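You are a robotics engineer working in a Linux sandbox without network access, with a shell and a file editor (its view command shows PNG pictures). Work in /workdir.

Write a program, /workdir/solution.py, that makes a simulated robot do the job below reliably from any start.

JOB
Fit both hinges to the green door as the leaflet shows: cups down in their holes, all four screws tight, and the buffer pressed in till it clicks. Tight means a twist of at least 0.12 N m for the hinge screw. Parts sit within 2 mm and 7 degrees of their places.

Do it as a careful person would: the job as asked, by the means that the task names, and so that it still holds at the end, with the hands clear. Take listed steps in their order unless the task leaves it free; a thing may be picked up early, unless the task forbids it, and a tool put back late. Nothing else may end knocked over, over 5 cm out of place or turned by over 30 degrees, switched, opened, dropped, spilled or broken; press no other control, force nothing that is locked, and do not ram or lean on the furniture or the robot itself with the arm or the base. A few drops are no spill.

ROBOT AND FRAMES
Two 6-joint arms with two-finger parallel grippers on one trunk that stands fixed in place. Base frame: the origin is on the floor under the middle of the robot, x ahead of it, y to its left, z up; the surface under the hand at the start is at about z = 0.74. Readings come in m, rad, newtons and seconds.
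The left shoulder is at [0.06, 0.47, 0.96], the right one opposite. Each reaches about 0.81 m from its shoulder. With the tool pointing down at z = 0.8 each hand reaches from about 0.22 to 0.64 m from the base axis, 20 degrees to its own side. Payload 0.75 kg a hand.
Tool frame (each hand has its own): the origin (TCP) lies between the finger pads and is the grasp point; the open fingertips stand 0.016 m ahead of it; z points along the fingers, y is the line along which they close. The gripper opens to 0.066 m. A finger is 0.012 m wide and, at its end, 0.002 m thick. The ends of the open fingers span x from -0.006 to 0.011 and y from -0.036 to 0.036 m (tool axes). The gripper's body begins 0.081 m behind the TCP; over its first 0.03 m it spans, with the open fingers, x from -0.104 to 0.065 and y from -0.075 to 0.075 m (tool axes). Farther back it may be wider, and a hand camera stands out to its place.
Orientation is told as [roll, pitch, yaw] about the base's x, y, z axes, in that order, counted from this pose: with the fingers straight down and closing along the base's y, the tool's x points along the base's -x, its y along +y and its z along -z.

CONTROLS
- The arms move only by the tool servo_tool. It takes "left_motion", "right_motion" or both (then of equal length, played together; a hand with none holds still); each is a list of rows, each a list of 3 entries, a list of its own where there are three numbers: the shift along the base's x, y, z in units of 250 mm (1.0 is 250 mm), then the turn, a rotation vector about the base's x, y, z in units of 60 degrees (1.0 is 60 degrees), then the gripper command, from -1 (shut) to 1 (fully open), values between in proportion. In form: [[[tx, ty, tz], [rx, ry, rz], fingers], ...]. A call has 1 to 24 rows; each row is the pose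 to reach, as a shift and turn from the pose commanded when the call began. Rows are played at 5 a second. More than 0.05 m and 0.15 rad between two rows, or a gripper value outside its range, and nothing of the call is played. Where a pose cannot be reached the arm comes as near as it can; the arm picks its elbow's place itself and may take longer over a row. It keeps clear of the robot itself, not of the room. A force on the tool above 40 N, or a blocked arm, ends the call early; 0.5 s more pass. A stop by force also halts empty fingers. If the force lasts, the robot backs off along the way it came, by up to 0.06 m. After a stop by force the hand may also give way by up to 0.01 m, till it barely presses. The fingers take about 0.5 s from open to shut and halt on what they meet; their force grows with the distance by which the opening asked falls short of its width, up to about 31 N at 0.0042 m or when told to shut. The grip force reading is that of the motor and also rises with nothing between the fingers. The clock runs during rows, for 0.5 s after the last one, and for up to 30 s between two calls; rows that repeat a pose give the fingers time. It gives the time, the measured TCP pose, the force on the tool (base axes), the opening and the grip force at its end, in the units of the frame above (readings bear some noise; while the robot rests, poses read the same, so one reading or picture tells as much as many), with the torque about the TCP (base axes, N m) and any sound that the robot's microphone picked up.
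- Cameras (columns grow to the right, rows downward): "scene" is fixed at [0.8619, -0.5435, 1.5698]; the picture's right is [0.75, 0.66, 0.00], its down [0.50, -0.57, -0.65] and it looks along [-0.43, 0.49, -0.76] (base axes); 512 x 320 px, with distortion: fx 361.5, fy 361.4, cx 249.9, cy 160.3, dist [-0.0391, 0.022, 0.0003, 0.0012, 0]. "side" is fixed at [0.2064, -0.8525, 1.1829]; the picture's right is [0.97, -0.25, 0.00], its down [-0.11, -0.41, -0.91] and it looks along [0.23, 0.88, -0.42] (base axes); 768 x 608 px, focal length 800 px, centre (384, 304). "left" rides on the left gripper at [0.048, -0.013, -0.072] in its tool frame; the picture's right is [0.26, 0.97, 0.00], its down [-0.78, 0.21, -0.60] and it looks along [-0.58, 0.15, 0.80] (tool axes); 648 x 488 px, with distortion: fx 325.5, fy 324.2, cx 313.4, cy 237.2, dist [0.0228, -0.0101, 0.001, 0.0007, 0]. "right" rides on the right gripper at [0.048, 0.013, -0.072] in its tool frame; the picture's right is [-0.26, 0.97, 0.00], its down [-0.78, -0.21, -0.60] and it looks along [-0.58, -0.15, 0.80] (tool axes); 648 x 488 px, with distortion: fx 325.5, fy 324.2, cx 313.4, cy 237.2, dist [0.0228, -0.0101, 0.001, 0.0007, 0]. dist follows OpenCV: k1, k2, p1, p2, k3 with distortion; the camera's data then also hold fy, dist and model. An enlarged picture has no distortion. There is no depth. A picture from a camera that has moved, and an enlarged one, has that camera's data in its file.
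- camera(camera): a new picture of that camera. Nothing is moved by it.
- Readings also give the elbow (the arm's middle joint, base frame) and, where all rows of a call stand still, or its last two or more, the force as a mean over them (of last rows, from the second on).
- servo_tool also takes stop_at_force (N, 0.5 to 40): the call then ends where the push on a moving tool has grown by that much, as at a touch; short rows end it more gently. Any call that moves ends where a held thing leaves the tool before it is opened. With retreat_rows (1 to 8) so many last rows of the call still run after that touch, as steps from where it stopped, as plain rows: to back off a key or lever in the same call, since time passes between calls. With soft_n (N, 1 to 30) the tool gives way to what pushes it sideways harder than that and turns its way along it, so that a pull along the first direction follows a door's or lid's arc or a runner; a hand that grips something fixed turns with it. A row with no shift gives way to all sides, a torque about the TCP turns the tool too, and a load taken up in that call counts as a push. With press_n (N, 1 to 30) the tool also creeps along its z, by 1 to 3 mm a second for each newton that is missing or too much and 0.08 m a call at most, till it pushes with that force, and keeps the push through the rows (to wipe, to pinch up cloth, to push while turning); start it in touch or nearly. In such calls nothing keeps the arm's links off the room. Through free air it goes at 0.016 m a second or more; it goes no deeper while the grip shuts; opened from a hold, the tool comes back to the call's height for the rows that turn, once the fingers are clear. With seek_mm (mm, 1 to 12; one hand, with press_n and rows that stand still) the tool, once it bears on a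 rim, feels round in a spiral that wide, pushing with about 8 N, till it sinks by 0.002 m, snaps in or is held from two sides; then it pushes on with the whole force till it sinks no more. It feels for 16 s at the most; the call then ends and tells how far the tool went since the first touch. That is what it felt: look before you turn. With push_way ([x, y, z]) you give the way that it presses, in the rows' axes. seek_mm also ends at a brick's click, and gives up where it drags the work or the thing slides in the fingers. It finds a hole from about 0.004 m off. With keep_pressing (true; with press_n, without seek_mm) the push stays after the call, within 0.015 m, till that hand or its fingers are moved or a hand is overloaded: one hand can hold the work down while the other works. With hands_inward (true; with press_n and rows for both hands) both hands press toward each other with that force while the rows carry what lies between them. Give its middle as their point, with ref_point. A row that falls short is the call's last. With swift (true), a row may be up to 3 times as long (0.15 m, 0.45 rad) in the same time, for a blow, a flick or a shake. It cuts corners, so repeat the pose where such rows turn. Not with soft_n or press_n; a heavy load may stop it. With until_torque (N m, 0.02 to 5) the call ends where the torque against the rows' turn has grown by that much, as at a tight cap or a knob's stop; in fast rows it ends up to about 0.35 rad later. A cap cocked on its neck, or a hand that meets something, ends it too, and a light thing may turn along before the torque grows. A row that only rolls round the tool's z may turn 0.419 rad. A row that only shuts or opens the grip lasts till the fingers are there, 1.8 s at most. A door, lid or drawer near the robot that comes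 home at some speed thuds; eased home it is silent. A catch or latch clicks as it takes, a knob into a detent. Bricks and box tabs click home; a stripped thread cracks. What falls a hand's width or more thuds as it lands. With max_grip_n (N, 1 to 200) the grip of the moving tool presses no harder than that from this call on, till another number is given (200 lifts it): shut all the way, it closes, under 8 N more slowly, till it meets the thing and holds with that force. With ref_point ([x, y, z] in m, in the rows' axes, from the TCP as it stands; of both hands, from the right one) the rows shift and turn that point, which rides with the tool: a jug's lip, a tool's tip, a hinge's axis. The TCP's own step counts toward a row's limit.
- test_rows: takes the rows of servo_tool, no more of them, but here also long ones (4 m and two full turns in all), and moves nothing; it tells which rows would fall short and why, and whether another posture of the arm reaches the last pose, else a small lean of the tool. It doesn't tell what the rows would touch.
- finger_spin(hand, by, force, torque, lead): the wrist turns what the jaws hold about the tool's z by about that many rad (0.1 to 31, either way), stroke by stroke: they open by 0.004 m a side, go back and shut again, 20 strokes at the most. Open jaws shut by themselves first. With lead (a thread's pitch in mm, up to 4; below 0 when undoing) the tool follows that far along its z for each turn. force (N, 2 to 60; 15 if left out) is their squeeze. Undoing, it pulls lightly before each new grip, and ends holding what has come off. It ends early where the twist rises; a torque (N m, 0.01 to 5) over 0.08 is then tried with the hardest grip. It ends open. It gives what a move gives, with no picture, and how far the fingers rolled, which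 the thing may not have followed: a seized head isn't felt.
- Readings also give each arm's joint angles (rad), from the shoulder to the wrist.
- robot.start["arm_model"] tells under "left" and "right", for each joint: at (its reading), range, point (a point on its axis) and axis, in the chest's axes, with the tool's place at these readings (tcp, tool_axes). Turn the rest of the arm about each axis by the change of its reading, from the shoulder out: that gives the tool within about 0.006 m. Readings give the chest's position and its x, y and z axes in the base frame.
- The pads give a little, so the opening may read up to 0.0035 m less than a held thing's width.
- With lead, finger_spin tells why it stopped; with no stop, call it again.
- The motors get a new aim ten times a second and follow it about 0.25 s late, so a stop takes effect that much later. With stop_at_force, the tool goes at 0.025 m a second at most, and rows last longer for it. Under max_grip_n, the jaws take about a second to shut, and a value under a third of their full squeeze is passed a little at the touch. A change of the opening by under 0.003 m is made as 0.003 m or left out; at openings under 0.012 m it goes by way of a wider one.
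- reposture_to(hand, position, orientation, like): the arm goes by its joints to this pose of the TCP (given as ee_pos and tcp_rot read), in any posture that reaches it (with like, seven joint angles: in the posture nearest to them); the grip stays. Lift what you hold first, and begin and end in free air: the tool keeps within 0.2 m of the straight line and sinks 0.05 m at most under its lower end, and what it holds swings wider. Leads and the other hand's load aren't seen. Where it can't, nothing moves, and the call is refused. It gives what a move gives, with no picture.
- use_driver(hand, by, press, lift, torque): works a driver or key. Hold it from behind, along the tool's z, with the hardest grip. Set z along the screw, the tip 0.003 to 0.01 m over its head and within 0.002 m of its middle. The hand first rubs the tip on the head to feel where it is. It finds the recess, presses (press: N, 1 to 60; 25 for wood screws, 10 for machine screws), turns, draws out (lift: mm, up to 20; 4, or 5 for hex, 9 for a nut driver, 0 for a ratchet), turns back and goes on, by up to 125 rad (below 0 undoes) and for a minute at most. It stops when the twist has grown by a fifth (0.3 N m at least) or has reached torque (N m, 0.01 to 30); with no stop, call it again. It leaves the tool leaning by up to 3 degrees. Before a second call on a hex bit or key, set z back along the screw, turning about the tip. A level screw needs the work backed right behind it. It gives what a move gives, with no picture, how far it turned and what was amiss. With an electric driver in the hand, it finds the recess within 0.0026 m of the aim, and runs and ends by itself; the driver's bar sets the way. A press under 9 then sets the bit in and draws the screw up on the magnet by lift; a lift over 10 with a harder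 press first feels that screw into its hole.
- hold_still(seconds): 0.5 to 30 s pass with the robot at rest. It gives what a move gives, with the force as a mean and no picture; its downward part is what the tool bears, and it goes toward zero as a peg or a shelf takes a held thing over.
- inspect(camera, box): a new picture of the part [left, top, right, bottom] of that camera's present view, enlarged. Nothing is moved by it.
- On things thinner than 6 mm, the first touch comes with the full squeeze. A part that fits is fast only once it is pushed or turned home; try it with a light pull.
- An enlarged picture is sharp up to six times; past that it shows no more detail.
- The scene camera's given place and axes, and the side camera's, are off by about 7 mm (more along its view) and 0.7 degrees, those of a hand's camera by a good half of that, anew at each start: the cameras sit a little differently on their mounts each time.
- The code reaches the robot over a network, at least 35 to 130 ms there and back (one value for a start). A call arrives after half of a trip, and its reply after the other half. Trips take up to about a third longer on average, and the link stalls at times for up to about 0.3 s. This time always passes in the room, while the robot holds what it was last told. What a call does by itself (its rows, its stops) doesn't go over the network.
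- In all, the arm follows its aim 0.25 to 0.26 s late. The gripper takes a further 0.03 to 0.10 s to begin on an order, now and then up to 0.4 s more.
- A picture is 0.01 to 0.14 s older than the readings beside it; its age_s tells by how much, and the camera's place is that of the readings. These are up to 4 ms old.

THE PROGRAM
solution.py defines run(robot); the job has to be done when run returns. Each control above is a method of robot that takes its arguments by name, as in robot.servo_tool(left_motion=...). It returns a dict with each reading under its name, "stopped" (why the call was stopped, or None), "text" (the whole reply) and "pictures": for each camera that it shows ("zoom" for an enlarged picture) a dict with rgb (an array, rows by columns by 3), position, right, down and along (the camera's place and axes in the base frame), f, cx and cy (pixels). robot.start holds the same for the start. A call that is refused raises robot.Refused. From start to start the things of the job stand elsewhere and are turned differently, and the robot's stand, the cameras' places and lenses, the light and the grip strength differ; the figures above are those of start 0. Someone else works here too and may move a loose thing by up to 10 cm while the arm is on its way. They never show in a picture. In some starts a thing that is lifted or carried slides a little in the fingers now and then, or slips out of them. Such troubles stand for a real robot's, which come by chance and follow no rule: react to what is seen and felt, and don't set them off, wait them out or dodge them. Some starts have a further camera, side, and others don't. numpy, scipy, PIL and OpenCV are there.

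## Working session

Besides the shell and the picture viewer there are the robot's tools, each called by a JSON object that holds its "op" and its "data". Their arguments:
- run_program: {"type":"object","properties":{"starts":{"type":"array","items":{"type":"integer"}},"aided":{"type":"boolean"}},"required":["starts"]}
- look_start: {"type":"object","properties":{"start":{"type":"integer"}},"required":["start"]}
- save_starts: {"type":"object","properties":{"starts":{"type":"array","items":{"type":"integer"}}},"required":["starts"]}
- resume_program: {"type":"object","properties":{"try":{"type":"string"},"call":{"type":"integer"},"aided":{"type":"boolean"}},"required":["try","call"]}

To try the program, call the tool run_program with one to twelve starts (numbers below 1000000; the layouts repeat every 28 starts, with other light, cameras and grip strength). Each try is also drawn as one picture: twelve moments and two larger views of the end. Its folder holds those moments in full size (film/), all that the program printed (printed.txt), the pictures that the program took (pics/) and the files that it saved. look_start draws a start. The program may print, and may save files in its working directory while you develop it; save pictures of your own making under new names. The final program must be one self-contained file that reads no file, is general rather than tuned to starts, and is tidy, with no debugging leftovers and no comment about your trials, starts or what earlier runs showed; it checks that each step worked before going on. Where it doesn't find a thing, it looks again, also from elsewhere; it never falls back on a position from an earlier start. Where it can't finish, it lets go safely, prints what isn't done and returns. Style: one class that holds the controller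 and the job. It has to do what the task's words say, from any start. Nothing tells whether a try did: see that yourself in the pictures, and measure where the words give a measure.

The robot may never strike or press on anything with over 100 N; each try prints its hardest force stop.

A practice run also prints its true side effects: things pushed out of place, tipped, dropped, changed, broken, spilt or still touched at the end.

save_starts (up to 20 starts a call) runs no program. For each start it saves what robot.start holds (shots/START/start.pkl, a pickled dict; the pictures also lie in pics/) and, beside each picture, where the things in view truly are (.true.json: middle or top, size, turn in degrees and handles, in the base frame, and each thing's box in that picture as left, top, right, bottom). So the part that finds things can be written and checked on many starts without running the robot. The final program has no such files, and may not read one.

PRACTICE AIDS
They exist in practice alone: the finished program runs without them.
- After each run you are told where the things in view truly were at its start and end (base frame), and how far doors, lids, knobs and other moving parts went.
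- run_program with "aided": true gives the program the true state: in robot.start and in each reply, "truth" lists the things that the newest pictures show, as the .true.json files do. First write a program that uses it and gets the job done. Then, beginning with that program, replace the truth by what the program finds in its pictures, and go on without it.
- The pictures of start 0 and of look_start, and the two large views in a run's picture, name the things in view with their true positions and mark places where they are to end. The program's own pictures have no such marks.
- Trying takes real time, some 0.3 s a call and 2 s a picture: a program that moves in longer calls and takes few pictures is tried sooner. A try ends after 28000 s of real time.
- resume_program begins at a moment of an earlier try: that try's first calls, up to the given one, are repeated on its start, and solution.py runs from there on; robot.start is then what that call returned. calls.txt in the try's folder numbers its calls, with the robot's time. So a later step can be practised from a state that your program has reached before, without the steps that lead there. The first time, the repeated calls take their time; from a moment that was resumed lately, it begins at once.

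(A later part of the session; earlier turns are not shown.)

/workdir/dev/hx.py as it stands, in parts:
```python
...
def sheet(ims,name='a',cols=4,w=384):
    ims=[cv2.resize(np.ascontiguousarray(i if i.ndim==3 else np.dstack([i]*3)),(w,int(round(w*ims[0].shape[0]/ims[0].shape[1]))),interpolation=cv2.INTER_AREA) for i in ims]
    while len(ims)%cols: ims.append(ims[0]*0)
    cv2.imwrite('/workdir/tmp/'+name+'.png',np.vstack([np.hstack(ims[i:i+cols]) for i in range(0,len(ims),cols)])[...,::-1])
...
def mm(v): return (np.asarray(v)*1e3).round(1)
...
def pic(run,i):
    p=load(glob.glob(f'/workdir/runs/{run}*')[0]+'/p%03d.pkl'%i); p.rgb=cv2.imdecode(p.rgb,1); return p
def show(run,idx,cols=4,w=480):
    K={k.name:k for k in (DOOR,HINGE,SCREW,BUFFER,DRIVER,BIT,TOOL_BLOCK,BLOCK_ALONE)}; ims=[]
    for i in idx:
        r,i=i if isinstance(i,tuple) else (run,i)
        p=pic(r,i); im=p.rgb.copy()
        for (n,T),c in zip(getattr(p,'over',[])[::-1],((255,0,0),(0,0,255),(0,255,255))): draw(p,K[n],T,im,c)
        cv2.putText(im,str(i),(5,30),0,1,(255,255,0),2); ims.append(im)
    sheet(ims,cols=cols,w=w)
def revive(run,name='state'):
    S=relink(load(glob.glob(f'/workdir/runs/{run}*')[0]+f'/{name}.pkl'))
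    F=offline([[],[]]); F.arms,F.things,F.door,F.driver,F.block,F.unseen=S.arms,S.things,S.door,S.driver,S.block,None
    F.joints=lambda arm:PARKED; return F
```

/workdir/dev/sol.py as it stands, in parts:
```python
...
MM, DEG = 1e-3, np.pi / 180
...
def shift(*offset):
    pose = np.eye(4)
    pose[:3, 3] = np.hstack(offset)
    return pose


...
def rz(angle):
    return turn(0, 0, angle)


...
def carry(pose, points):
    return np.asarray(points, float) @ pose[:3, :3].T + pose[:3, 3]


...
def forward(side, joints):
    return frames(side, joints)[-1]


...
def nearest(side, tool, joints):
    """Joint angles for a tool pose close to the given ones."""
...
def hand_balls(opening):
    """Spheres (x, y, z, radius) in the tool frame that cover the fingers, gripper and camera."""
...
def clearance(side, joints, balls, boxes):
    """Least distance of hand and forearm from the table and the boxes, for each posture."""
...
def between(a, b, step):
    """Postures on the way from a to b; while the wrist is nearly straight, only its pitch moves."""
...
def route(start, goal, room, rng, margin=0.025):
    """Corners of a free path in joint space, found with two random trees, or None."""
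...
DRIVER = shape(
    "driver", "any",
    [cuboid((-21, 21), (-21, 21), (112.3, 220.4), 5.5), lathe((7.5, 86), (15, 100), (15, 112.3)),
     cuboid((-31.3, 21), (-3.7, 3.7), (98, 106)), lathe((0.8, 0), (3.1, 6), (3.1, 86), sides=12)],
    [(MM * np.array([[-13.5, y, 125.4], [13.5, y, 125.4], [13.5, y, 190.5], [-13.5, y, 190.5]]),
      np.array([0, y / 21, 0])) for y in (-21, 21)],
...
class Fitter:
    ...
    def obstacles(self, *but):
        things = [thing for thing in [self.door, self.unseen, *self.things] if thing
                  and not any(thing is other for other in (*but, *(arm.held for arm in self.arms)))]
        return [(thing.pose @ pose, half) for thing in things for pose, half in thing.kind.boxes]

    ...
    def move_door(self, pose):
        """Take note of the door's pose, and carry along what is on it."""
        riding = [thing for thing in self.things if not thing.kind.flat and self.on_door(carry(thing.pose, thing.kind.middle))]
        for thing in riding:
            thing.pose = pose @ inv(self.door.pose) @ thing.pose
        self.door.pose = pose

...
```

View /workdir/tmp/a.png

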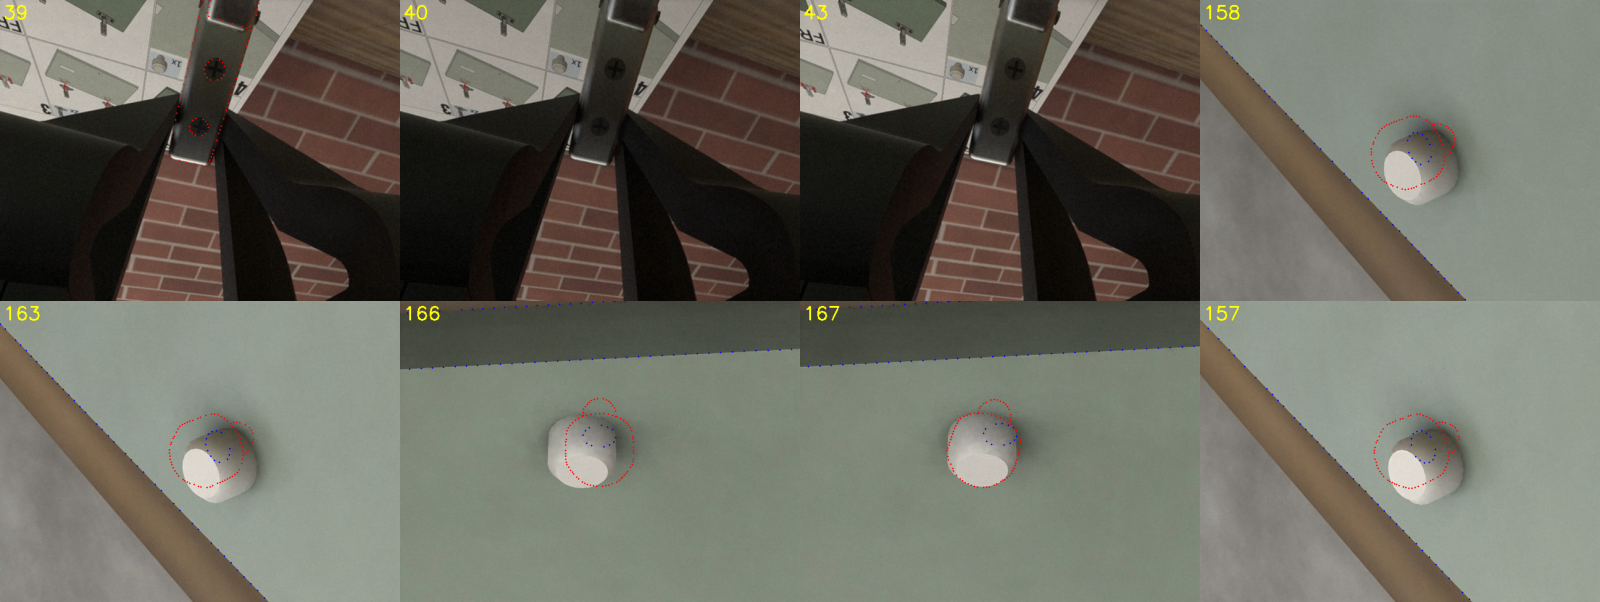

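```bash
cd /workdir; sed -n '232,336p' runs/044_start37/log.txt | grep -v ' dab' | cut -c1-150; grep -n 'STEP\|FAIL\|END\|SHORT' runs/044_start29/log.txt | cut -c1-150
```

```text
333    shut w 9.5
335 hold True 0.76 w 9.5 [-3.2 -2.2  1. ] [-0.7  0.5 -0.4] pic 86
338 hold True 0.81 w 9.5 [-2.9 -2.5  0.7] [-0.7  0.6 -0.2] pic 87
339 door False 0.15 [499.1  -0.5] 4.51 pic 88
339 FAIL the door is not where it was
340 STEP find the door find_door t=682 real=686
343 door True 0.79 [494.    2.7] 2.95 pic 89
343 STEP set screw 1 stand t=692 real=698
346 hold True 0.73 w 9.5 [-2.7 -2.6  0.6] [-0.7  0.6 -0.2] pic 90
347 door True 0.68 [494.7   4. ] 2.91 pic 91
352 hold True 0.71 w 9.5 [-2.3 -4.2  0.4] [-0.6  0.6 -0.1] pic 92
352 door True 0.65 [494.9   4.3] 2.74 pic 92
352 tip [-0.3  1.2  7.7] ([0.599, -0.133, 0.774], 2)
354 hold True 0.68 w 9.5 [-2.3 -4.   0.5] [-0.6  0.6 -0.1] pic 93
354 door True 0.67 [495.4   4.8] 2.61 pic 93
354 tip [ 1.2 -0.   2.5] ([0.601, -0.134, 0.769], 3)
355    bear 6 sank 0.9 [-1.5 -1.2  2. ] F [-3.7, -3.2, 2.1] [] None
356 hold True 0.72 w 9.5 [-2.9 -2.1  0.9] [-0.6  0.5 -0.1] pic 94
356 door True 0.73 [496.6   4.9] 2.38 pic 94
356 tip [-1.5 -0.7  1.8] ([0.599, -0.135, 0.768], 4)
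358 hold True 0.66 w 9.5 [-3.2 -2.4  1.1] [-0.7  0.6  0. ] pic 95
358 door True 0.61 [496.8   5. ] 2.56 pic 95
358 tip [ 0.2  0.3 -0.4] ([0.601, -0.134, 0.766], 1)
362 door True 0.71 [497.5   5.4] 2.42 pic 96
362 stands True 0.96 [-0.8  0.3] [-0.   0.2 -0.5] ([0.601, -0.133, 0.766], 0) pic 96
362 STEP set screw 2 stand t=722 real=742
362 grip screw right fine z [ 0.73  0.   -0.68] x [-0.7  0.  -0.7] q [ 0.3  0.6  1.7 -0.3  1.3 -0.4]
364 refine screw True 0.88 pic 97
368    shut w 9.5
370 hold True 0.68 w 9.5 [-0.2  0.3  0.1] [0.5 0.4 0.8] pic 98
373 hold True 0.70 w 9.5 [ 0.   0.7 -0.2] [0.4 0.5 0.9] pic 99
374 door True 0.60 [495.8   3.3] 3.38 pic 100
379 hold True 0.63 w 9.5 [ 0.3  0.9 -0.5] [0.4 0.5 1. ] pic 101
379 door True 0.61 [496.   3.] 3.60 pic 101
379 tip [-0.5 -0.   7.6] ([0.599, -0.086, 0.774], 1)
381 hold True 0.53 w 9.5 [ 0.   1.7 -0.2] [0.4 0.5 1. ] pic 102
381 door True 0.59 [495.3   3. ] 3.73 pic 102
381 tip [ 0.3  0.3 -0.7] ([0.599, -0.086, 0.766], 0)
385 door True 0.64 [495.1   2.2] 3.96 pic 103
385 stands True 0.86 [-0.6  0.8] [ 0.1  0.4 -0.5] ([0.599, -0.086, 0.766], 0) pic 103
385 STEP tighten screw 1 drive t=758 real=785
385 grip driver right fine z [ 1.    0.   -0.09] x [0.1 0.  1. ] q [ 0.5  0.7  1.9  0.7 -1.   2.8]
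390 refine driver True 0.68 pic 104
394    shut w 44.2
396 hold True 0.50 w 44.0 [2.4 1.2 1.3] [-1.4  2.   0.7] pic 105
398 hold True 0.52 w 44.0 [3.2 0.9 0.8] [-1.5  2.3  0.4] pic 106
401 aim True bit 0.44 screw 0.73 [ 0.8  4.4 16.1] pic 107
403 aim True bit 0.55 screw 0.70 [1.1 0.4 8.8] pic 108
405    bear 14 sank 0.0 [-0.9  2.1 -1. ] F [0.6, 1.6, 3.9] [] None
406    bear 18 sank -0.1 [-1.3  3.4 -0.9] F [1.5, 3.0, 6.1] [] None
407    bear 22 sank 16.9 [-11.   -0.9 -17.7] F [1.2, 0.8, 3.3] [] None
408    bear 26 sank 0.3 [ -5.6   5.4 -18. ] F [-0.1, 1.7, 11.9] [] None
409    bear 30 sank 0.0 [ -6.7   9.3 -18. ] F [0.4, 1.5, 16.9] [] None
410    bear 30 sank -0.1 [ -7.2   9.8 -17.9] F [0.9, 2.3, 14.6] [] None
411    bear 0 sank 0.0 [ -4.7   5.3 -18. ] F [-0.5, 0.6, -4.1] [] None
412 FAIL the screw has not gone down
413 STEP tighten screw 1 drive t=807 real=844
415 hold True 0.57 w 43.1 [ 4.6 -1.5  0.8] [ 0.4  2.  -0.4] pic 109
417 hold True 0.61 w 43.1 [ 5.7 -1.5  0.8] [ 0.7  1.8 -0.4] pic 110
420 aim True bit 0.72 screw 0.67 [-0.6  1.  18.6] pic 111
423 aim True bit 0.67 screw 0.72 [ 0.4 -0.1 10. ] pic 112
428    bear 14 sank 1.7 [-3.9  1.1  5.2] F [4.4, 3.1, 3.4] [] None
429    bear 18 sank 2.4 [-6.6  1.1  2.8] F [4.3, 4.4, 6.2] [] None
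430    bear 22 sank 3.2 [-7.5  0.9 -0.4] F [2.2, 0.9, 7.7] [] None
431    bear 26 sank 1.3 [-6.3  0.9 -1.7] F [-0.6, -1.8, 13.7] ['heard: click'] click
432    bear 0 sank -0.1 [-6.5  1.2 -1.6] F [0.0, -0.4, -1.3] [] click
433 STEP tighten screw 2 drive t=834 real=892
435 hold True 0.77 w 42.0 [ 3.6  2.  -1. ] [ 0.4  0.6 -0.3] pic 113
437 hold True 0.74 w 42.0 [ 3.2  2.2 -1. ] [ 0.2  0.6 -0.2] pic 114
440 aim False bit 0.87 screw 0.13 [ 1.3 -0.6 19.3] pic 115
440 FAIL the screw is not seen under the bit
441 STEP find the door find_door t=844 real=904
445 door True 0.80 [493.2   1.6] 2.68 pic 116
445 STEP see whether a screw is in its hole look_again t=859 real=920
448 hold True 0.77 w 41.7 [ 2.8  2.6 -0.8] [-0.2  0.6 -0.2] pic 117
455 refine driver True 0.81 pic 118
1:  0 STEP find the parts and the tools g t=0 real=0
7: 79 STEP fit hinge 1 fit_hinge t=233 real=198
22:105 STEP fit hinge 2 fit_hinge t=277 real=240
38:134 FAIL the hinge does not sit right
39:135 STEP fit hinge 2 fit_hinge t=334 real=288
55:161 FAIL the hinge does not sit right
56:162 STEP fit hinge 2 fit_hinge t=376 real=329
73:189 STEP set screw 3 stand t=418 real=370
110:245 STEP set screw 4 stand t=521 real=469
132:271 STEP set screw 1 stand t=569 real=519
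153:295 STEP set screw 2 stand t=614 real=564
175:321 STEP tighten screw 1 drive t=665 real=620
201:353 STEP tighten screw 2 drive t=723 real=690
207:360 FAIL the screw is not seen under the bit
208:361 STEP find the door find_door t=732 real=701
210:366 STEP see whether a screw is in its hole look_again t=750 real=721
218:379 STEP tighten screw 2 drive t=776 real=748
240:405 STEP tighten screw 3 drive t=817 real=802
255:421 STEP tighten screw 4 drive t=840 real=838
270:438 STEP put the driver back stow_driver t=868 real=881
271:439 FAIL the right arm was stopped: stopped in row 8 (right hand): the arm was blocked; the commanded pose is now the measured one
272:440 STEP put the driver back stow_driver t=872 real=890
280:455 STEP set the buffer stand t=897 real=917
290:471 FAIL the door is not where it was
291:472 STEP find the door find_door t=930 real=945
293:476 STEP set the buffer stand t=942 real=958
312:495 STEP see whether a buffer is in its hole look_again t=978 real=998
317:500 STEP press the buffer in press_buffer t=987 real=1006
334:517 STEP see whether a buffer is in its hole look_again t=1017 real=1041
339:521 STEP press the buffer in press_buffer t=1022 real=1047
354:536 STEP see whether a buffer is in its hole look_again t=1048 real=1077
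367:546 STEP press the buffer in press_buffer t=1064 real=1094
384:563 STEP see whether a buffer is in its hole park t=1095 real=1127
385:563 STEP see whether a buffer is in its hole park t=1095 real=1127
386:END ['see whether a buffer is in its hole', 'press the buffer in'] 565 calls real 1130 1101.3
```

```bash
cd /workdir; awk '$1>=457 && $1<=646' runs/044_start37/log.txt | grep -v ' dab' | cut -c1-150
```

```text
457 door True 0.68 [492.9   1.2] 3.29 pic 119
457 stands True 0.91 [-0.8  0.9] [-0.1  0.1 -0.7] ([0.596, -0.088, 0.766], 0) pic 119
457 STEP tighten screw 2 drive t=881 real=942
457 grip driver right fine z [ 1.    0.   -0.09] x [0.1 0.  1. ] q [ 0.7  0.5  1.6 -0.   0.9  0.3]
459 refine driver True 0.83 pic 120
463    shut w 41.7
465 hold True 0.73 w 41.7 [ 0.1  0.9 -0.2] [0.2 0.4 0.2] pic 121
468 hold True 0.79 w 41.7 [-0.   0.6 -0.3] [0.1 0.4 0.4] pic 122
471 aim True bit 0.84 screw 0.75 [-0.4  3.4 18. ] pic 123
474 aim True bit 0.80 screw 0.64 [-0.8  0.8  8.1] pic 124
476    bear 14 sank 1.1 [-1.9  2.1 -2.1] F [0.0, 1.6, 2.1] [] click
477    bear 18 sank 1.3 [-0.5  0.9 -3.4] F [2.2, 2.4, 4.1] [] click
478    bear 22 sank 2.3 [-0.2  0.7 -5.7] F [3.5, 2.1, 6.8] [] click
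479    bear 26 sank 3.8 [-0.4  0.4 -9.5] F [3.6, 2.4, 9.1] [] click
480    bear 30 sank 5.4 [ -0.8  -0.4 -14.9] F [3.8, 2.3, 10.8] [] click
481    bear 30 sank 0.1 [ -0.6  -0.1 -15. ] F [-1.4, -1.3, 15.1] ['heard: click'] click
482    bear 0 sank -0.0 [ -0.6  -0.  -14.9] F [1.4, 1.2, -3.8] [] click
483 STEP tighten screw 3 drive t=922 real=998
485 hold True 0.76 w 41.7 [-0.2  1.9 -0.4] [0.3 0.4 0.3] pic 125
488 aim True bit 0.91 screw 0.75 [-3.3  3.8 17.2] pic 126
491 aim True bit 0.89 screw 0.78 [0.8 1.5 9.8] pic 127
493    bear 14 sank 0.9 [-0.8 -0.  -2.7] F [3.0, 4.2, 3.9] [] click
494    bear 18 sank 2.1 [-0.3 -0.9 -4.7] F [0.5, 1.1, 5.1] [] click
495    bear 22 sank 2.6 [-0.8 -1.6 -7.3] F [3.4, 3.1, 7.7] [] click
496    bear 26 sank 5.0 [ -1.3  -2.2 -12.3] F [-1.5, -0.5, 13.0] [] click
497    bear 30 sank 2.7 [ -0.6  -1.7 -15. ] F [-0.3, -2.0, 16.2] ['heard: click'] click
498    bear 0 sank -0.3 [ -0.7  -1.3 -14.7] F [-3.6, -4.8, -3.3] [] click
499 STEP tighten screw 4 drive t=944 real=1034
500 FAIL the right arm was stopped: stopped in row 6 (right hand): the arm was blocked; the commanded pose is now the measured one
501 STEP tighten screw 4 drive t=948 real=1041
503 take_aim False
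504 hold True 0.79 w 41.7 [-0.   5.7 -0.3] [-0.3  0.4  0.1] pic 128
506 hold True 0.82 w 41.7 [ 0.1  5.9 -0.2] [-0.5  0.4  0.2] pic 129
513 refine driver True 0.71 pic 130
513 set down
513 grip driver left fine z [ 0.91  0.   -0.42] x [0.4 0.  0.9] q [ 1.   0.8  1.2 -0.2  0.8  0.4]
517 refine driver True 0.74 pic 131
522    shut w 41.7
524 hold True 0.91 w 41.7 [ 0.3 -0.6 -0. ] [ 0.2 -0.1 -0.5] pic 132
527 hold True 0.87 w 41.7 [ 0.5 -0.4 -0.1] [-0.5 -0.1 -0.1] pic 133
530 aim True bit 0.73 screw 0.88 [-2.7  3.8 16.4] pic 134
533 aim True bit 0.78 screw 0.60 [ 1.2 -1.  11.2] pic 135
536    bear 14 sank 0.2 [ 0.5  0.4 -2.8] F [-1.2, 1.9, 3.3] [] click
537    bear 18 sank 1.2 [ 0.6  0.4 -4. ] F [-0.1, 0.6, 5.5] [] click
538    bear 22 sank 2.1 [ 0.6  0.3 -6.1] F [0.2, 0.4, 6.4] [] click
539    bear 26 sank 3.2 [ 0.8  0.5 -9.3] F [2.1, -0.9, 8.6] [] click
540    bear 30 sank 4.9 [  0.8   0.7 -14.2] F [-0.2, -0.7, 10.8] [] click
541    bear 30 sank 0.2 [  1.5   0.8 -14.4] F [-1.2, -1.0, 15.1] ['heard: click'] click
542    bear 0 sank -0.3 [  1.2   0.6 -14.1] F [2.6, -1.3, -2.9] [] click
543 STEP put the driver back stow_driver t=1018 real=1124
546 hold True 0.89 w 41.7 [ 0.5  0.3 -0.4] [-0.8 -0.1 -0. ] pic 136
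553 refine driver True 0.74 pic 137
553 set down
553 grip driver right fine z [ 1.    0.   -0.09] x [0.1 0.  1. ] q [ 0.9  0.8  1.1 -0.1  1.3  2. ]
556 refine driver True 0.78 pic 138
562    shut w 41.7
564 hold True 0.75 w 41.7 [0.2 0.5 0. ] [-2.1  0.3 -0.1] pic 139
567 hold True 0.75 w 41.7 [0.3 0.4 0. ] [-2.3  0.4  0.1] pic 140
578 refine driver True 0.57 pic 142
578 STEP set the buffer stand t=1085 real=1197
578 grip buffer right rough z [ 1.  0. -0.] x [-0.  1. -0.] q [ 0.6  0.5  1.7 -0.   0.9  2.3]
582 refine buffer True 0.77 pic 143
586    shut w 19.3
588 hold True 0.65 w 19.3 [5.9 0.2 2.4] [-1.4  1.1 -2.2] pic 144
591 hold True 0.50 w 19.3 [5.6 0.3 2.6] [-1.4  1.2 -2.2] pic 145
598 refine buffer True 0.83 pic 146
598 set down
598 grip buffer right fine z [ 0.64  0.   -0.77] x [-0.8  0.  -0.6] q [ 1.1  0.8  1.5 -0.9  1.3 -0.9]
602 refine buffer True 0.68 pic 147
607    shut w 14.6
609 hold True 0.52 w 14.6 [-0.7  1.4  1.2] [ 0.7  0.6 -0.5] pic 148
612 hold False 0.29 w 14.6 [-0.7  1.4  1.2] [ 0.7  0.6 -0.5] pic 149
614 door True 1.00 [489.5   5.5] 3.68 pic 150
619 hold True 0.34 w 14.6 [-0.1  0.1  1. ] [ 0.5  0.8 -0.5] pic 151
619 door True 0.91 [489.6   5.7] 3.73 pic 151
619 tip [ 0.7 -0.3  5.8] ([0.386, -0.005, 0.773], 2)
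621 hold True 0.38 w 14.6 [1.  0.1 0.2] [ 0.5  0.9 -0.5] pic 152
621 door True 0.98 [489.6   5.7] 3.78 pic 152
621 tip [-0.5  0.8 -0.3] ([0.385, -0.004, 0.767], 1)
622    bear 6 sank 4.0 [-0.8 -0.9 -4.3] F [0.2, 1.9, -0.7] [] click
623 hold True 0.41 w 14.6 [ 0.7 -0.3  0.5] [ 0.5  0.8 -0.5] pic 153
623 door True 0.96 [489.5   5.5] 3.76 pic 153
623 tip [-1.2  0.8 -4.6] ([0.385, -0.004, 0.763], 0)
627 door True 0.87 [489.3   9.9] 3.76 pic 154
627 stands False 0.09 [-1.5 -0.1] [-0.   0.4 -0.5] ([0.385, -0.004, 0.76], 0) pic 154
627 STEP see whether a buffer is in its hole look_again t=1170 real=1289
630 door True 0.88 [489.3   9.3] 3.72 pic 155
630 stands False 0.06 [-0.6  0.9] [0.  0.2 0.2] ([0.385, -0.004, 0.76], 0) pic 155
631 door True 0.86 [489.2   9.3] 3.73 pic 156
631 stands True 0.69 [10.9 -4.7] [-0.3 -0.7 -2.3] ([0.385, -0.004, 0.76], 0) pic 156
631 STEP press the buffer in press_buffer t=1175 real=1295
632    shut w 0.0
633    shut w 0.0
636    bear 12 sank 0.2 [-0.7 -1.7 -1.8] F [-1.3, -1.7, 5.8] [] click
637    bear 17 sank 0.2 [-0.6 -1.6 -1.9] F [-1.1, -2.0, 9.7] [] click
638    bear 22 sank 0.0 [-0.5 -1.6 -2. ] F [-1.8, -2.0, 14.3] [] click
639    bear 27 sank 0.1 [-0.5 -1.4 -2.1] F [-1.4, -2.2, 17.8] [] click
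640    bear 32 sank 0.2 [-0.4 -1.2 -2.2] F [-0.9, -0.1, 22.3] [] click
641    bear 37 sank 0.2 [-0.9 -1.5 -2.4] F [-2.2, -2.4, 24.0] [] click
642    bear 42 sank 0.8 [-0.5 -1.6 -3.2] F [-1.0, -2.1, 27.4] ['heard: snap'] snap
643    bear 47 sank -0.0 [-0.5 -1.6 -3.2] F [-3.7, -3.8, 30.1] [] snap
644    bear 52 sank 0.0 [-0.4 -1.6 -3.2] F [-2.4, -4.9, 37.1] [] snap
645    bear 0 sank -0.5 [-0.4 -1.3 -2.8] F [-2.3, -2.1, 0.7] [] snap
646 STEP see whether a buffer is in its hole look_again t=1203 real=1328
```

```bash
cd /workdir; awk '$1>=105 && $1<=189 || $1>=321 && $1<=517' runs/044_start29/log.txt | grep -v ' dab' | cut -c1-170
```

```text
105 door True 1.00 [ 454.  -101.9] -0.32 pic 30
105 seated True 0.74 [-0.2  0.3 -0.1] [ 0.1  0.2 -0.6] [([0.563, 0.311, 0.783], 157.0, 0), ([0.565, -0.215, 0.789], -90.0, 0), ([0.455, -0.1, 0.749], -90.0, 0)]
105 STEP fit hinge 2 fit_hinge t=277 real=240
105 grip hinge left fine z [ 0.82  0.   -0.57] x [0.6 0.  0.8] q [-0.1  0.9  1.1  0.9  1.5  1.1]
110 refine hinge True 0.55 pic 31
115    shut w 17.3
117 hold True 0.54 w 17.3 [ 0.1 -0.2  1.1] [-0.4  0.2 -0.5] pic 32
120 hold True 0.65 w 17.3 [-0.1  0.1  0.9] [-0.   0.2 -1. ] pic 33
122 door True 0.94 [ 455.8 -101.5] -0.49 pic 34
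134 door True 1.00 [ 454.5 -101.4] -0.33 pic 35
134 seated True 0.62 [ 0.4 -0.4 -2.1] [ 0.6 -0.  -0.1] [([0.566, 0.015, 0.789], -92.0, 0), ([0.565, -0.215, 0.789], -90.0, 0), ([0.455, -0.1, 0.749], -90.0, 0)]
134 FAIL the hinge does not sit right
135 STEP fit hinge 2 fit_hinge t=334 real=288
135 grip hinge left fine z [ 0.82  0.   -0.57] x [0.6 0.  0.8] q [ 0.9  0.8  1.3  1.9 -0.6  1.6]
138 refine hinge True 0.58 pic 36
143    shut w 17.3
145 hold True 0.62 w 17.3 [-0.1 -0.3 -0.4] [1.2 0.1 0.3] pic 37
147 hold True 0.53 w 17.3 [ 0.1 -0.4 -0.5] [0.8 0.2 0.9] pic 38
149 door True 0.94 [ 455.8 -101.2] -0.50 pic 39
161 door True 1.00 [ 454.5 -101.7] -0.34 pic 40
161 seated True 0.60 [ 0.4 -0.4 -2.5] [ 0.1  0.2 -0.3] [([0.565, 0.015, 0.789], -93.0, 0), ([0.565, -0.215, 0.789], -90.0, 0), ([0.455, -0.1, 0.749], -90.0, 0)]
161 FAIL the hinge does not sit right
162 STEP fit hinge 2 fit_hinge t=376 real=329
162 grip hinge left fine z [ 0.82  0.   -0.57] x [0.6 0.  0.8] q [ 0.9  0.8  1.3  1.9 -0.5  1.7]
165 refine hinge True 0.58 pic 41
170    shut w 17.1
172 hold True 0.61 w 17.1 [ 0.  -1.3  0.1] [3.4 0.3 0.6] pic 42
174 hold True 0.57 w 17.1 [ 0.  -1.7 -0. ] [2.8 0.6 1.5] pic 43
176 door True 0.93 [ 456.  -101.2] -0.50 pic 44
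189 door True 1.00 [ 454.3 -101.5] -0.33 pic 45
189 seated True 0.60 [ 0.3 -0.5  0.1] [ 0.4  0.4 -0.4] [([0.565, 0.015, 0.789], -90.0, 0), ([0.565, -0.215, 0.789], -90.0, 0), ([0.455, -0.1, 0.749], -90.0, 0)]
189 STEP set screw 3 stand t=418 real=370
189 grip screw right rough z [ 0.94  0.32 -0.09] x [-0.3  0.9  0.4] q [ 0.4  0.9  1.1 -0.4  1.2 -1.5]
321 door True 0.61 [ 455.  -101.5] -0.24 pic 78
321 stands True 0.89 [-0.1  0.9] [-0.  -0.1 -0.7] ([0.553, -0.19, 0.766], 0) pic 78
321 STEP tighten screw 1 drive t=665 real=620
321 grip driver right fine z [ 1.    0.   -0.09] x [0.1 0.  1. ] q [ 0.4  0.5  2.2 -2.5  1.2 -0.2]
326 refine driver True 0.62 pic 79
334    shut w 41.5
336 hold True 0.76 w 41.5 [ 0.3 -0.1 -0.5] [-0.8 -0.1  0.7] pic 80
338 hold True 0.80 w 41.5 [ 0.4 -0.3 -0.6] [-0.7 -0.1  0.7] pic 81
341 aim True bit 0.64 screw 0.73 [-0.   0.6 17.6] pic 82
343 aim True bit 0.83 screw 0.70 [-1.9  1.   9.1] pic 83
346    bear 14 sank 1.5 [ 0.3 -0.6 -1.5] F [3.2, 2.1, 2.4] [] None
347    bear 18 sank 0.8 [-0.  -0.6 -2.3] F [2.8, 0.2, 3.5] [] None
348    bear 22 sank 1.7 [-1.  -0.6 -4.1] F [2.9, 0.8, 5.3] [] None
349    bear 26 sank 3.2 [-2.2 -0.8 -7.2] F [3.0, 1.5, 8.1] [] None
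350    bear 30 sank 4.7 [ -3.3  -1.1 -11.9] F [2.9, 0.9, 10.6] [] None
351    bear 30 sank 1.4 [ -2.1  -1.2 -13.3] F [0.0, -0.9, 16.0] ['heard: click'] click
352    bear 0 sank -0.2 [ -2.3  -1.  -13. ] F [-2.4, -0.2, -1.0] [] click
353 STEP tighten screw 2 drive t=723 real=690
355 hold True 0.79 w 41.5 [ 0.4  2.1 -0.3] [-0.4 -0.2  0.5] pic 84
357 hold True 0.75 w 41.5 [ 0.3  2.3 -0.3] [-0.5 -0.1  0.6] pic 85
360 aim False bit 0.86 screw 0.36 [-1.9  0.2 16.3] pic 86
360 FAIL the screw is not seen under the bit
361 STEP find the door find_door t=732 real=701
366 door True 0.79 [ 452.1 -102.5] -0.58 pic 87
366 STEP see whether a screw is in its hole look_again t=750 real=721
370 hold True 0.77 w 41.5 [ 0.4  2.8 -0.2] [-1.  -0.2  0.5] pic 88
377 refine driver True 0.71 pic 89
377 set down
379 door True 0.66 [ 452.6 -102.2] -0.43 pic 90
379 stands True 0.92 [-0.3  0.9] [ 0.  -0.1 -0.6] ([0.551, -0.191, 0.766], 0) pic 90
379 STEP tighten screw 2 drive t=776 real=748
379 grip driver right fine z [ 1.    0.   -0.09] x [0.1 0.  1. ] q [ 0.6  0.2  2.1  0.   0.7 -0.2]
381 refine driver True 0.65 pic 91
386    shut w 41.5
388 hold True 0.79 w 41.5 [-0.4  0.2  0. ] [-0.2 -0.3 -0.2] pic 92
391 hold True 0.77 w 41.5 [-0.5 -0.1 -0. ] [-0.4 -0.3  0.1] pic 93
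394 aim True bit 0.82 screw 0.68 [ 0.5 -0.6 17.5] pic 94
396 aim True bit 0.78 screw 0.71 [-0.7  0.5  8.5] pic 95
398    bear 14 sank 0.8 [ 0.8  1.7 -0.5] F [3.0, 1.8, 1.3] [] click
399    bear 18 sank 2.2 [-0.4 -1.  -2.8] F [1.0, 1.1, 3.4] [] click
400    bear 22 sank 1.8 [-0.5 -0.8 -4.5] F [1.7, 0.0, 5.5] [] click
401    bear 26 sank 3.1 [-0.4 -1.  -7.6] F [1.9, 0.5, 7.3] [] click
402    bear 30 sank 3.9 [ -0.2  -1.3 -11.6] F [3.3, -0.3, 11.0] [] click
403    bear 30 sank 1.9 [ -0.3  -1.  -13.5] F [-1.1, -1.4, 14.4] ['heard: click'] click
404    bear 0 sank -0.4 [ -0.4  -1.1 -13.1] F [2.4, 0.5, -3.9] [] click
405 STEP tighten screw 3 drive t=817 real=802
407 hold True 0.75 w 41.5 [-0.4  1.5  0.3] [-0.4 -0.2  0. ] pic 96
410 aim True bit 0.68 screw 0.70 [-0.5  1.  16.8] pic 97
413 aim True bit 0.70 screw 0.74 [-1.4 -0.3  7.8] pic 98
415    bear 14 sank 1.0 [-1.8  2.3 -0.8] F [4.9, 4.2, 2.9] [] click
416    bear 18 sank 1.9 [-0.2 -3.1 -2.7] F [-1.3, 0.6, 7.5] [] click
417    bear 22 sank 2.3 [-4.4  2.6 -5. ] F [1.7, 3.3, 7.0] [] click
418    bear 26 sank 4.8 [-6.   2.8 -9.8] F [1.4, 1.8, 9.8] [] click
419    bear 30 sank 4.9 [ -6.9   3.3 -14.7] F [0.9, 2.3, 13.2] ['heard: click'] click
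420    bear 0 sank -0.2 [ -6.5   4.6 -14.5] F [-1.1, 0.8, -2.3] [] click
421 STEP tighten screw 4 drive t=840 real=838
423 hold True 0.77 w 41.5 [0.2 4.7 0.5] [ 0.3 -0.1 -0.1] pic 99
425 hold True 0.79 w 41.5 [0.5 4.7 0.5] [ 0.3 -0.2 -0.1] pic 100
428 aim True bit 0.81 screw 0.73 [ 0.3  2.6 16.5] pic 101
430 aim True bit 0.82 screw 0.53 [-1.3 -0.1  8.8] pic 102
432    bear 14 sank 2.4 [ 0.3 -0.9 -3. ] F [1.9, 1.9, 1.9] [] click
433    bear 18 sank 1.0 [ 0.1 -0.7 -4.1] F [3.5, 3.7, 4.7] [] click
434    bear 22 sank 2.1 [-0.2 -0.7 -6.2] F [2.3, 2.5, 7.5] [] click
435    bear 26 sank 3.9 [ -0.5  -0.8 -10.1] F [2.0, 3.3, 9.8] [] click
436    bear 30 sank 3.2 [ -1.2  -1.2 -13.2] F [3.0, 2.7, 13.3] ['heard: click'] click
437    bear 0 sank -0.2 [ -1.   -1.2 -13. ] F [-0.7, -1.0, -3.8] [] click
438 STEP put the driver back stow_driver t=868 real=881
439 FAIL the right arm was stopped: stopped in row 8 (right hand): the arm was blocked; the commanded pose is now the measured one
440 STEP put the driver back stow_driver t=872 real=890
442 take_aim False
443 hold True 0.81 w 41.5 [0.8 9.6 0.4] [-0.1 -0.  -0.2] pic 103
445 hold True 0.82 w 41.5 [1.  9.8 0.4] [-0.6 -0.1 -0.1] pic 104
455 refine driver True 0.69 pic 106
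455 STEP set the buffer stand t=897 real=917
455 grip buffer right fine z [ 0.82  0.   -0.57] x [-0.6  0.  -0.8] q [ 0.4  0.5  2.  -0.1  1.2 -0.1]
459 refine buffer True 0.69 pic 107
464    shut w 14.5
466 hold True 0.58 w 14.5 [-0.   2.5  0.1] [-0.1  0.1  0.6] pic 108
469 hold True 0.37 w 14.5 [ 0.1 -0.2  0. ] [-0.5  0.2  0.5] pic 109
471 door False 0.07 [ 452.6 -102.2] -0.43 pic 110
471 FAIL the door is not where it was
472 STEP find the door find_door t=930 real=945
476 door True 0.81 [ 476.4 -186.1] -20.16 pic 111
476 STEP set the buffer stand t=942 real=958
480 hold False 0.22 w 14.5 [ 0.1 -0.2  0. ] [-0.5  0.2  0.5] pic 112
482 door True 0.98 [ 477.4 -185.3] -20.27 pic 113
487 hold False 0.17 w 14.5 [ 0.1 -0.2  0. ] [-0.5  0.2  0.5] pic 114
487 door True 0.94 [ 477.8 -184.5] -20.21 pic 114
487 tip [-1.2  0.5  7.1] ([0.379, -0.147, 0.774], 0)
489 hold False 0.21 w 14.5 [ 0.1 -0.2  0. ] [-0.5  0.2  0.5] pic 115
489 door True 0.93 [ 478.  -184.6] -20.23 pic 115
489 tip [-0.1  2.8  0.9] ([0.38, -0.144, 0.768], 1)
491 hold False 0.14 w 14.5 [ 0.1 -0.2  0. ] [-0.5  0.2  0.5] pic 116
491 door True 0.96 [ 477.9 -184.2] -20.20 pic 116
491 tip [-1.2 -1.4 -1.8] ([0.38, -0.148, 0.765], 0)
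495 door True 0.81 [ 476.7 -186.4] -20.25 pic 117
495 stands False 0.06 [-0.8 -1.5] [-0.1  0.1 -0.3] ([0.379, -0.148, 0.76], 0) pic 117
495 STEP see whether a buffer is in its hole look_again t=978 real=998
499 door True 0.90 [ 475.8 -188.4] -20.24 pic 118
499 stands False 0.18 [-4.3 -5.3] [-0.4  0.3 -0.3] ([0.379, -0.148, 0.76], 0) pic 118
500 door True 0.88 [ 475.7 -188.4] -20.25 pic 119
500 stands True 0.86 [-2.6 -4.9] [-0.4  0.2 -1.6] ([0.379, -0.148, 0.76], 0) pic 119
500 STEP press the buffer in press_buffer t=987 real=1006
501    shut w 0.0
502    shut w 0.0
507    bear 12 sank 0.1 [-0.  -0.6 -2.5] F [0.6, -0.1, 3.7] [] click
508    bear 17 sank 0.2 [-0.  -0.6 -2.7] F [-1.2, -1.0, 9.5] [] click
509    bear 22 sank 0.1 [-0.  -0.5 -2.8] F [-1.0, -0.8, 12.9] [] click
510    bear 27 sank 0.8 [ 0.4 -0.1 -3.6] F [0.3, 0.2, 15.9] ['heard: snap'] snap
511    bear 32 sank 0.1 [ 0.4 -0.  -3.7] F [1.6, 0.3, 21.5] [] snap
512    bear 37 sank 0.0 [ 0.4 -0.  -3.7] F [-0.7, -0.9, 23.7] [] snap
513    bear 42 sank 0.1 [ 0.4 -0.  -3.8] F [0.2, 0.6, 27.8] [] snap
514    bear 47 sank -0.1 [ 0.4 -0.1 -3.7] F [-0.2, 0.1, 28.7] [] snap
515    bear 52 sank 0.1 [ 0.4 -0.1 -3.8] F [-0.3, -0.7, 32.6] [] snap
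516    bear 0 sank -0.3 [ 0.4 -0.5 -3.5] F [-1.0, -0.2, -0.6] [] snap
517 STEP see whether a buffer is in its hole look_again t=1017 real=1041
```

```bash
cd /workdir; ls runs/044_start29 | grep -v '^p[0-9]'; sed -n '436,444p' runs/044_start29/calls.txt | cut -c1-1500; ls runs/044_start29/film
```

```text
calls.txt
film
film.png
log.txt
pics
printed.txt
solution.py
state.pkl
436 864.6 s servo_tool
437 866.6 s servo_tool
438 868.1 s servo_tool
439 870.3 s servo_tool
440 872.5 s servo_tool
441 877.0 s servo_tool
442 877.9 s reposture_to
443 878.0 s inspect
444 882.2 s servo_tool
00_0s.png
01_45s.png
02_89s.png
03_133s.png
04_192s.png
05_284s.png
06_354s.png
07_490s.png
08_681s.png
09_839s.png
10_985s.png
11_1101s.png
```

```bash
cd /workdir/dev; python -c "
from hx import *
show('044_start29',[101,102,103,104,86,('044_start37',115),('044_start37',108),('044_start37',127)],4,400)"
```

```text
(no output)
```

View /workdir/tmp/a.png

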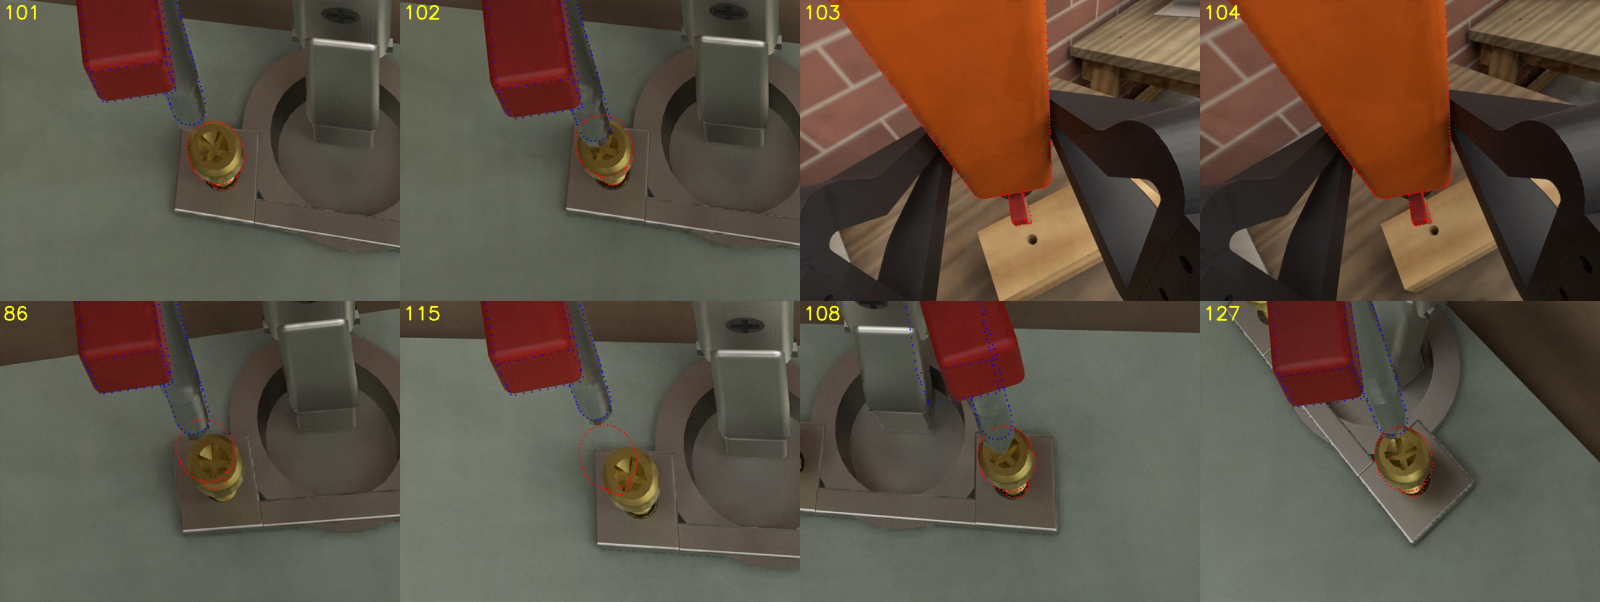

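```bash
cd /workdir/dev; cat > ../tmp/q2.py <<'E'
from hx import *
run='044_start29'
F=revive(run); arm=F.arms[1]
p=pic(run,102); T=[T for n,T in p.over if n=='bit'][0]; hold=inv(p.tool)@T
F.move_door(shift(.4526,-.1022,.758)@rz(-.43*DEG))
q0=nearest(-1,shift(0,0,-.0088-.0132+.03)@p.tool,p.read+arm.bias)
p2=pic(run,104); q1=p2.read+arm.bias
arm.held=F.driver; arm.grip=Record(hold=hold,width=.0415,opening=.066)
balls,boxes=F.balls(arm),F.obstacles()
room=lambda j:clearance(-1,j,balls,boxes)
print(q0,q1,room(np.array([q0,q1]))*1e3)
dense=np.vstack([hand_balls(.0415),np.c_[carry(hold,DRIVER.points),np.zeros(len(DRIVER.points))]])
for seed in range(4):
    C=route(q0,q1,room,np.random.default_rng(seed)); print(len(C),np.array(C).round(2))
    P=np.vstack([between(a,b,.015) for a,b in zip(C,C[1:])])[:24]
    print(mm(room(P))); print(mm(clearance(-1,P,dense,boxes))); print(mm((forward(-1,P)@hold)[::3,:3,3]).tolist())
print(mm(np.sort(DRIVER.hull[:,2])))
E
PYTHONPATH=. python ../tmp/q2.py
```

```text
Traceback (most recent call last):
  File "/workdir/dev/../tmp/q2.py", line 1, in <module>
    from hx import *
  File "/workdir/dev/hx.py", line 2, in <module>
    from sol import *
  File "/workdir/dev/sol.py", line 14, in <module>
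    import cv2
ModuleNotFoundError: No module named 'cv2'
```

```bash
cd /workdir; echo $PYTHONPATH; sed -i '1i import sys; sys.path.insert(0,"/workdir/dev")' tmp/q2.py; python tmp/q2.py
```

```text
[ 1.    0.89  1.13 -1.82  0.76 -1.09] [ 0.4   0.41  1.8  -1.71  0.97 -0.94] [20.47 24.12]
3 [[ 1.    0.89  1.13 -1.82  0.76 -1.09]
 [ 1.05  0.83  1.13 -1.86  1.01 -0.77]
 [ 0.4   0.41  1.8  -1.71  0.97 -0.94]]
[23.1 25.8 26.9 28.  29.1 30.3 31.5 32.8 34.1 35.4 36.7 38.1 39.8 41.9 44.3 47.  49.9 53.1 56.4 59.9 63.6 67.3 58.6 51. ]
[22.3 23.  23.8 24.7 25.7 26.8 28.  29.3 30.7 32.2 33.8 35.7 37.9 40.4 43.2 46.3 49.5 52.8 56.2 59.8 63.4 67.2 58.5 50.8]
[[551.5, 36.2, 792.5], [552.1, 41.4, 803.2], [552.8, 46.5, 814.4], [553.4, 51.4, 825.9], [554.0, 56.2, 837.8], [554.5, 60.8, 850.1], [554.9, 65.2, 862.8], [555.2, 69.3, 875.9]]
3 [[ 1.    0.89  1.13 -1.82  0.76 -1.09]
 [ 0.97  0.92  0.87 -2.16  0.89 -0.73]
 [ 0.4   0.41  1.8  -1.71  0.97 -0.94]]
[ 23.   23.   24.1  26.   28.5  31.3  34.1  37.5  41.8  46.9  52.6  58.9  65.5  72.5  79.6 125.8 126.7 127.7 128.8 130.  131.4 132.9 134.5 136.2]
[ 20.5  20.3  20.9  22.5  24.9  28.   31.5  35.8  40.9  46.3  52.1  58.4  65.   71.9  79.  125.8 126.6 127.6 128.7 129.9 131.3 132.8 134.4 136.2]
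[[555.2, 37.5, 794.9], [566.8, 46.3, 813.2], [577.7, 54.7, 832.4], [588.0, 62.7, 852.4], [597.5, 70.1, 873.1], [606.3, 77.1, 894.5], [614.2, 83.5, 916.6], [621.2, 89.4, 939.3]]
3 [[ 1.    0.89  1.13 -1.82  0.76 -1.09]
 [ 0.88  0.53  1.01 -1.65  0.75 -0.87]
 [ 0.4   0.41  1.8  -1.71  0.97 -0.94]]
[ 22.8  22.3  22.3  23.1  28.1  36.8  47.1  58.1  69.6 150.1 161.4 165.4 169.5 173.8 178.4 183.  187.9 193.  198.2 203.6 209.2 215.  221.  227.2]
[ 19.9  19.   19.3  21.7  27.9  36.5  46.8  57.9  69.4 150.  161.3 165.3 169.4 173.8 178.3 183.  187.8 192.9 198.1 203.6 209.2 215.  221.  227.2]
[[554.7, 36.8, 800.3], [564.6, 42.6, 835.2], [573.7, 46.8, 871.2], [582.0, 49.4, 908.2], [589.4, 50.3, 946.2], [595.7, 49.4, 985.0], [600.8, 46.7, 1024.5], [604.6, 42.3, 1064.6]]
3 [[ 1.    0.89  1.13 -1.82  0.76 -1.09]
 [ 1.    0.74  1.08 -1.75  0.52 -1.16]
 [ 0.4   0.41  1.8  -1.71  0.97 -0.94]]
[ 26.7  31.1  34.9  38.8  42.7  46.8  50.8  55.1  60.2  65.7  71.6  77.9  84.4 120.1 127.  133.9 141.  139.2 137.4 135.6  75.1  67.4  60.9  56. ]
[ 24.7  28.2  31.9  35.8  39.8  44.   48.4  53.4  59.   65.   71.2  77.7  84.3 120.1 126.9 133.9 140.9 139.1 137.3 135.6  75.   67.3  60.8  55.9]
[[550.3, 38.7, 794.8], [546.9, 51.1, 813.0], [543.0, 63.0, 831.8], [538.6, 74.4, 851.2], [533.6, 85.3, 871.3], [528.2, 95.6, 892.0], [538.6, 80.1, 895.5], [555.7, 51.1, 890.2]]
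[  0.   31.   47.   63.   79.   90.4  92.1  97.4 103.1 105.  106.  107.2 113.9 114.9 117.8 117.8 125.4 126.7 134.3 136.6 136.6 142.6 150.5 154.5 164.4 165.8 168.3 171.8 184.2 188.1 190.5 190.5 192.1
 194.1 204.  214.9 214.9 218.8 220.  220.4 220.4]
```

```bash
cd /workdir; cat > tmp/q3.py <<'E'
import sys; sys.path.insert(0,"/workdir/dev")
from hx import *
ims=[]
for i in range(16):
    p=pic('044_start4',i); ims.append(p.rgb)
    print(i,p.arm,p.tint,end='; ')
f=sorted(glob.glob('/workdir/runs/044_start4/pics/*.png')); print(f[:3],len(f))
ims=[ims[i] for i in (5,6,7,8,9,10,11)]+[cv2.imread(f[0])[...,::-1]]
sheet(ims,cols=4,w=400)
E
python tmp/q3.py
```

```text
0 left [-0.15  0.19  4.65]; 1 left [-0.15  0.19  4.65]; 2 left [-0.15  0.19  4.65]; 3 left [-0.15  0.19  4.65]; 4 left [-0.15  0.19  4.65]; 5 right [-0.21  0.22  4.77]; 6 right [-0.21  0.22  4.77]; 7 right [-0.21  0.22  4.77]; 8 right [-0.21  0.22  4.77]; 9 right [-0.21  0.22  4.77]; 10 right [-0.21  0.22  4.77]; 11 right [-0.21  0.22  4.77]; 12 right [-0.21  0.22  4.77]; 13 left [-0.15  0.19  4.65]; 14 left [-0.15  0.19  4.65]; 15 left [-0.15  0.19  4.65]; ['/workdir/runs/044_start4/pics/000_left.png', '/workdir/runs/044_start4/pics/000_right.png', '/workdir/runs/044_start4/pics/000_scene.png'] 55
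```

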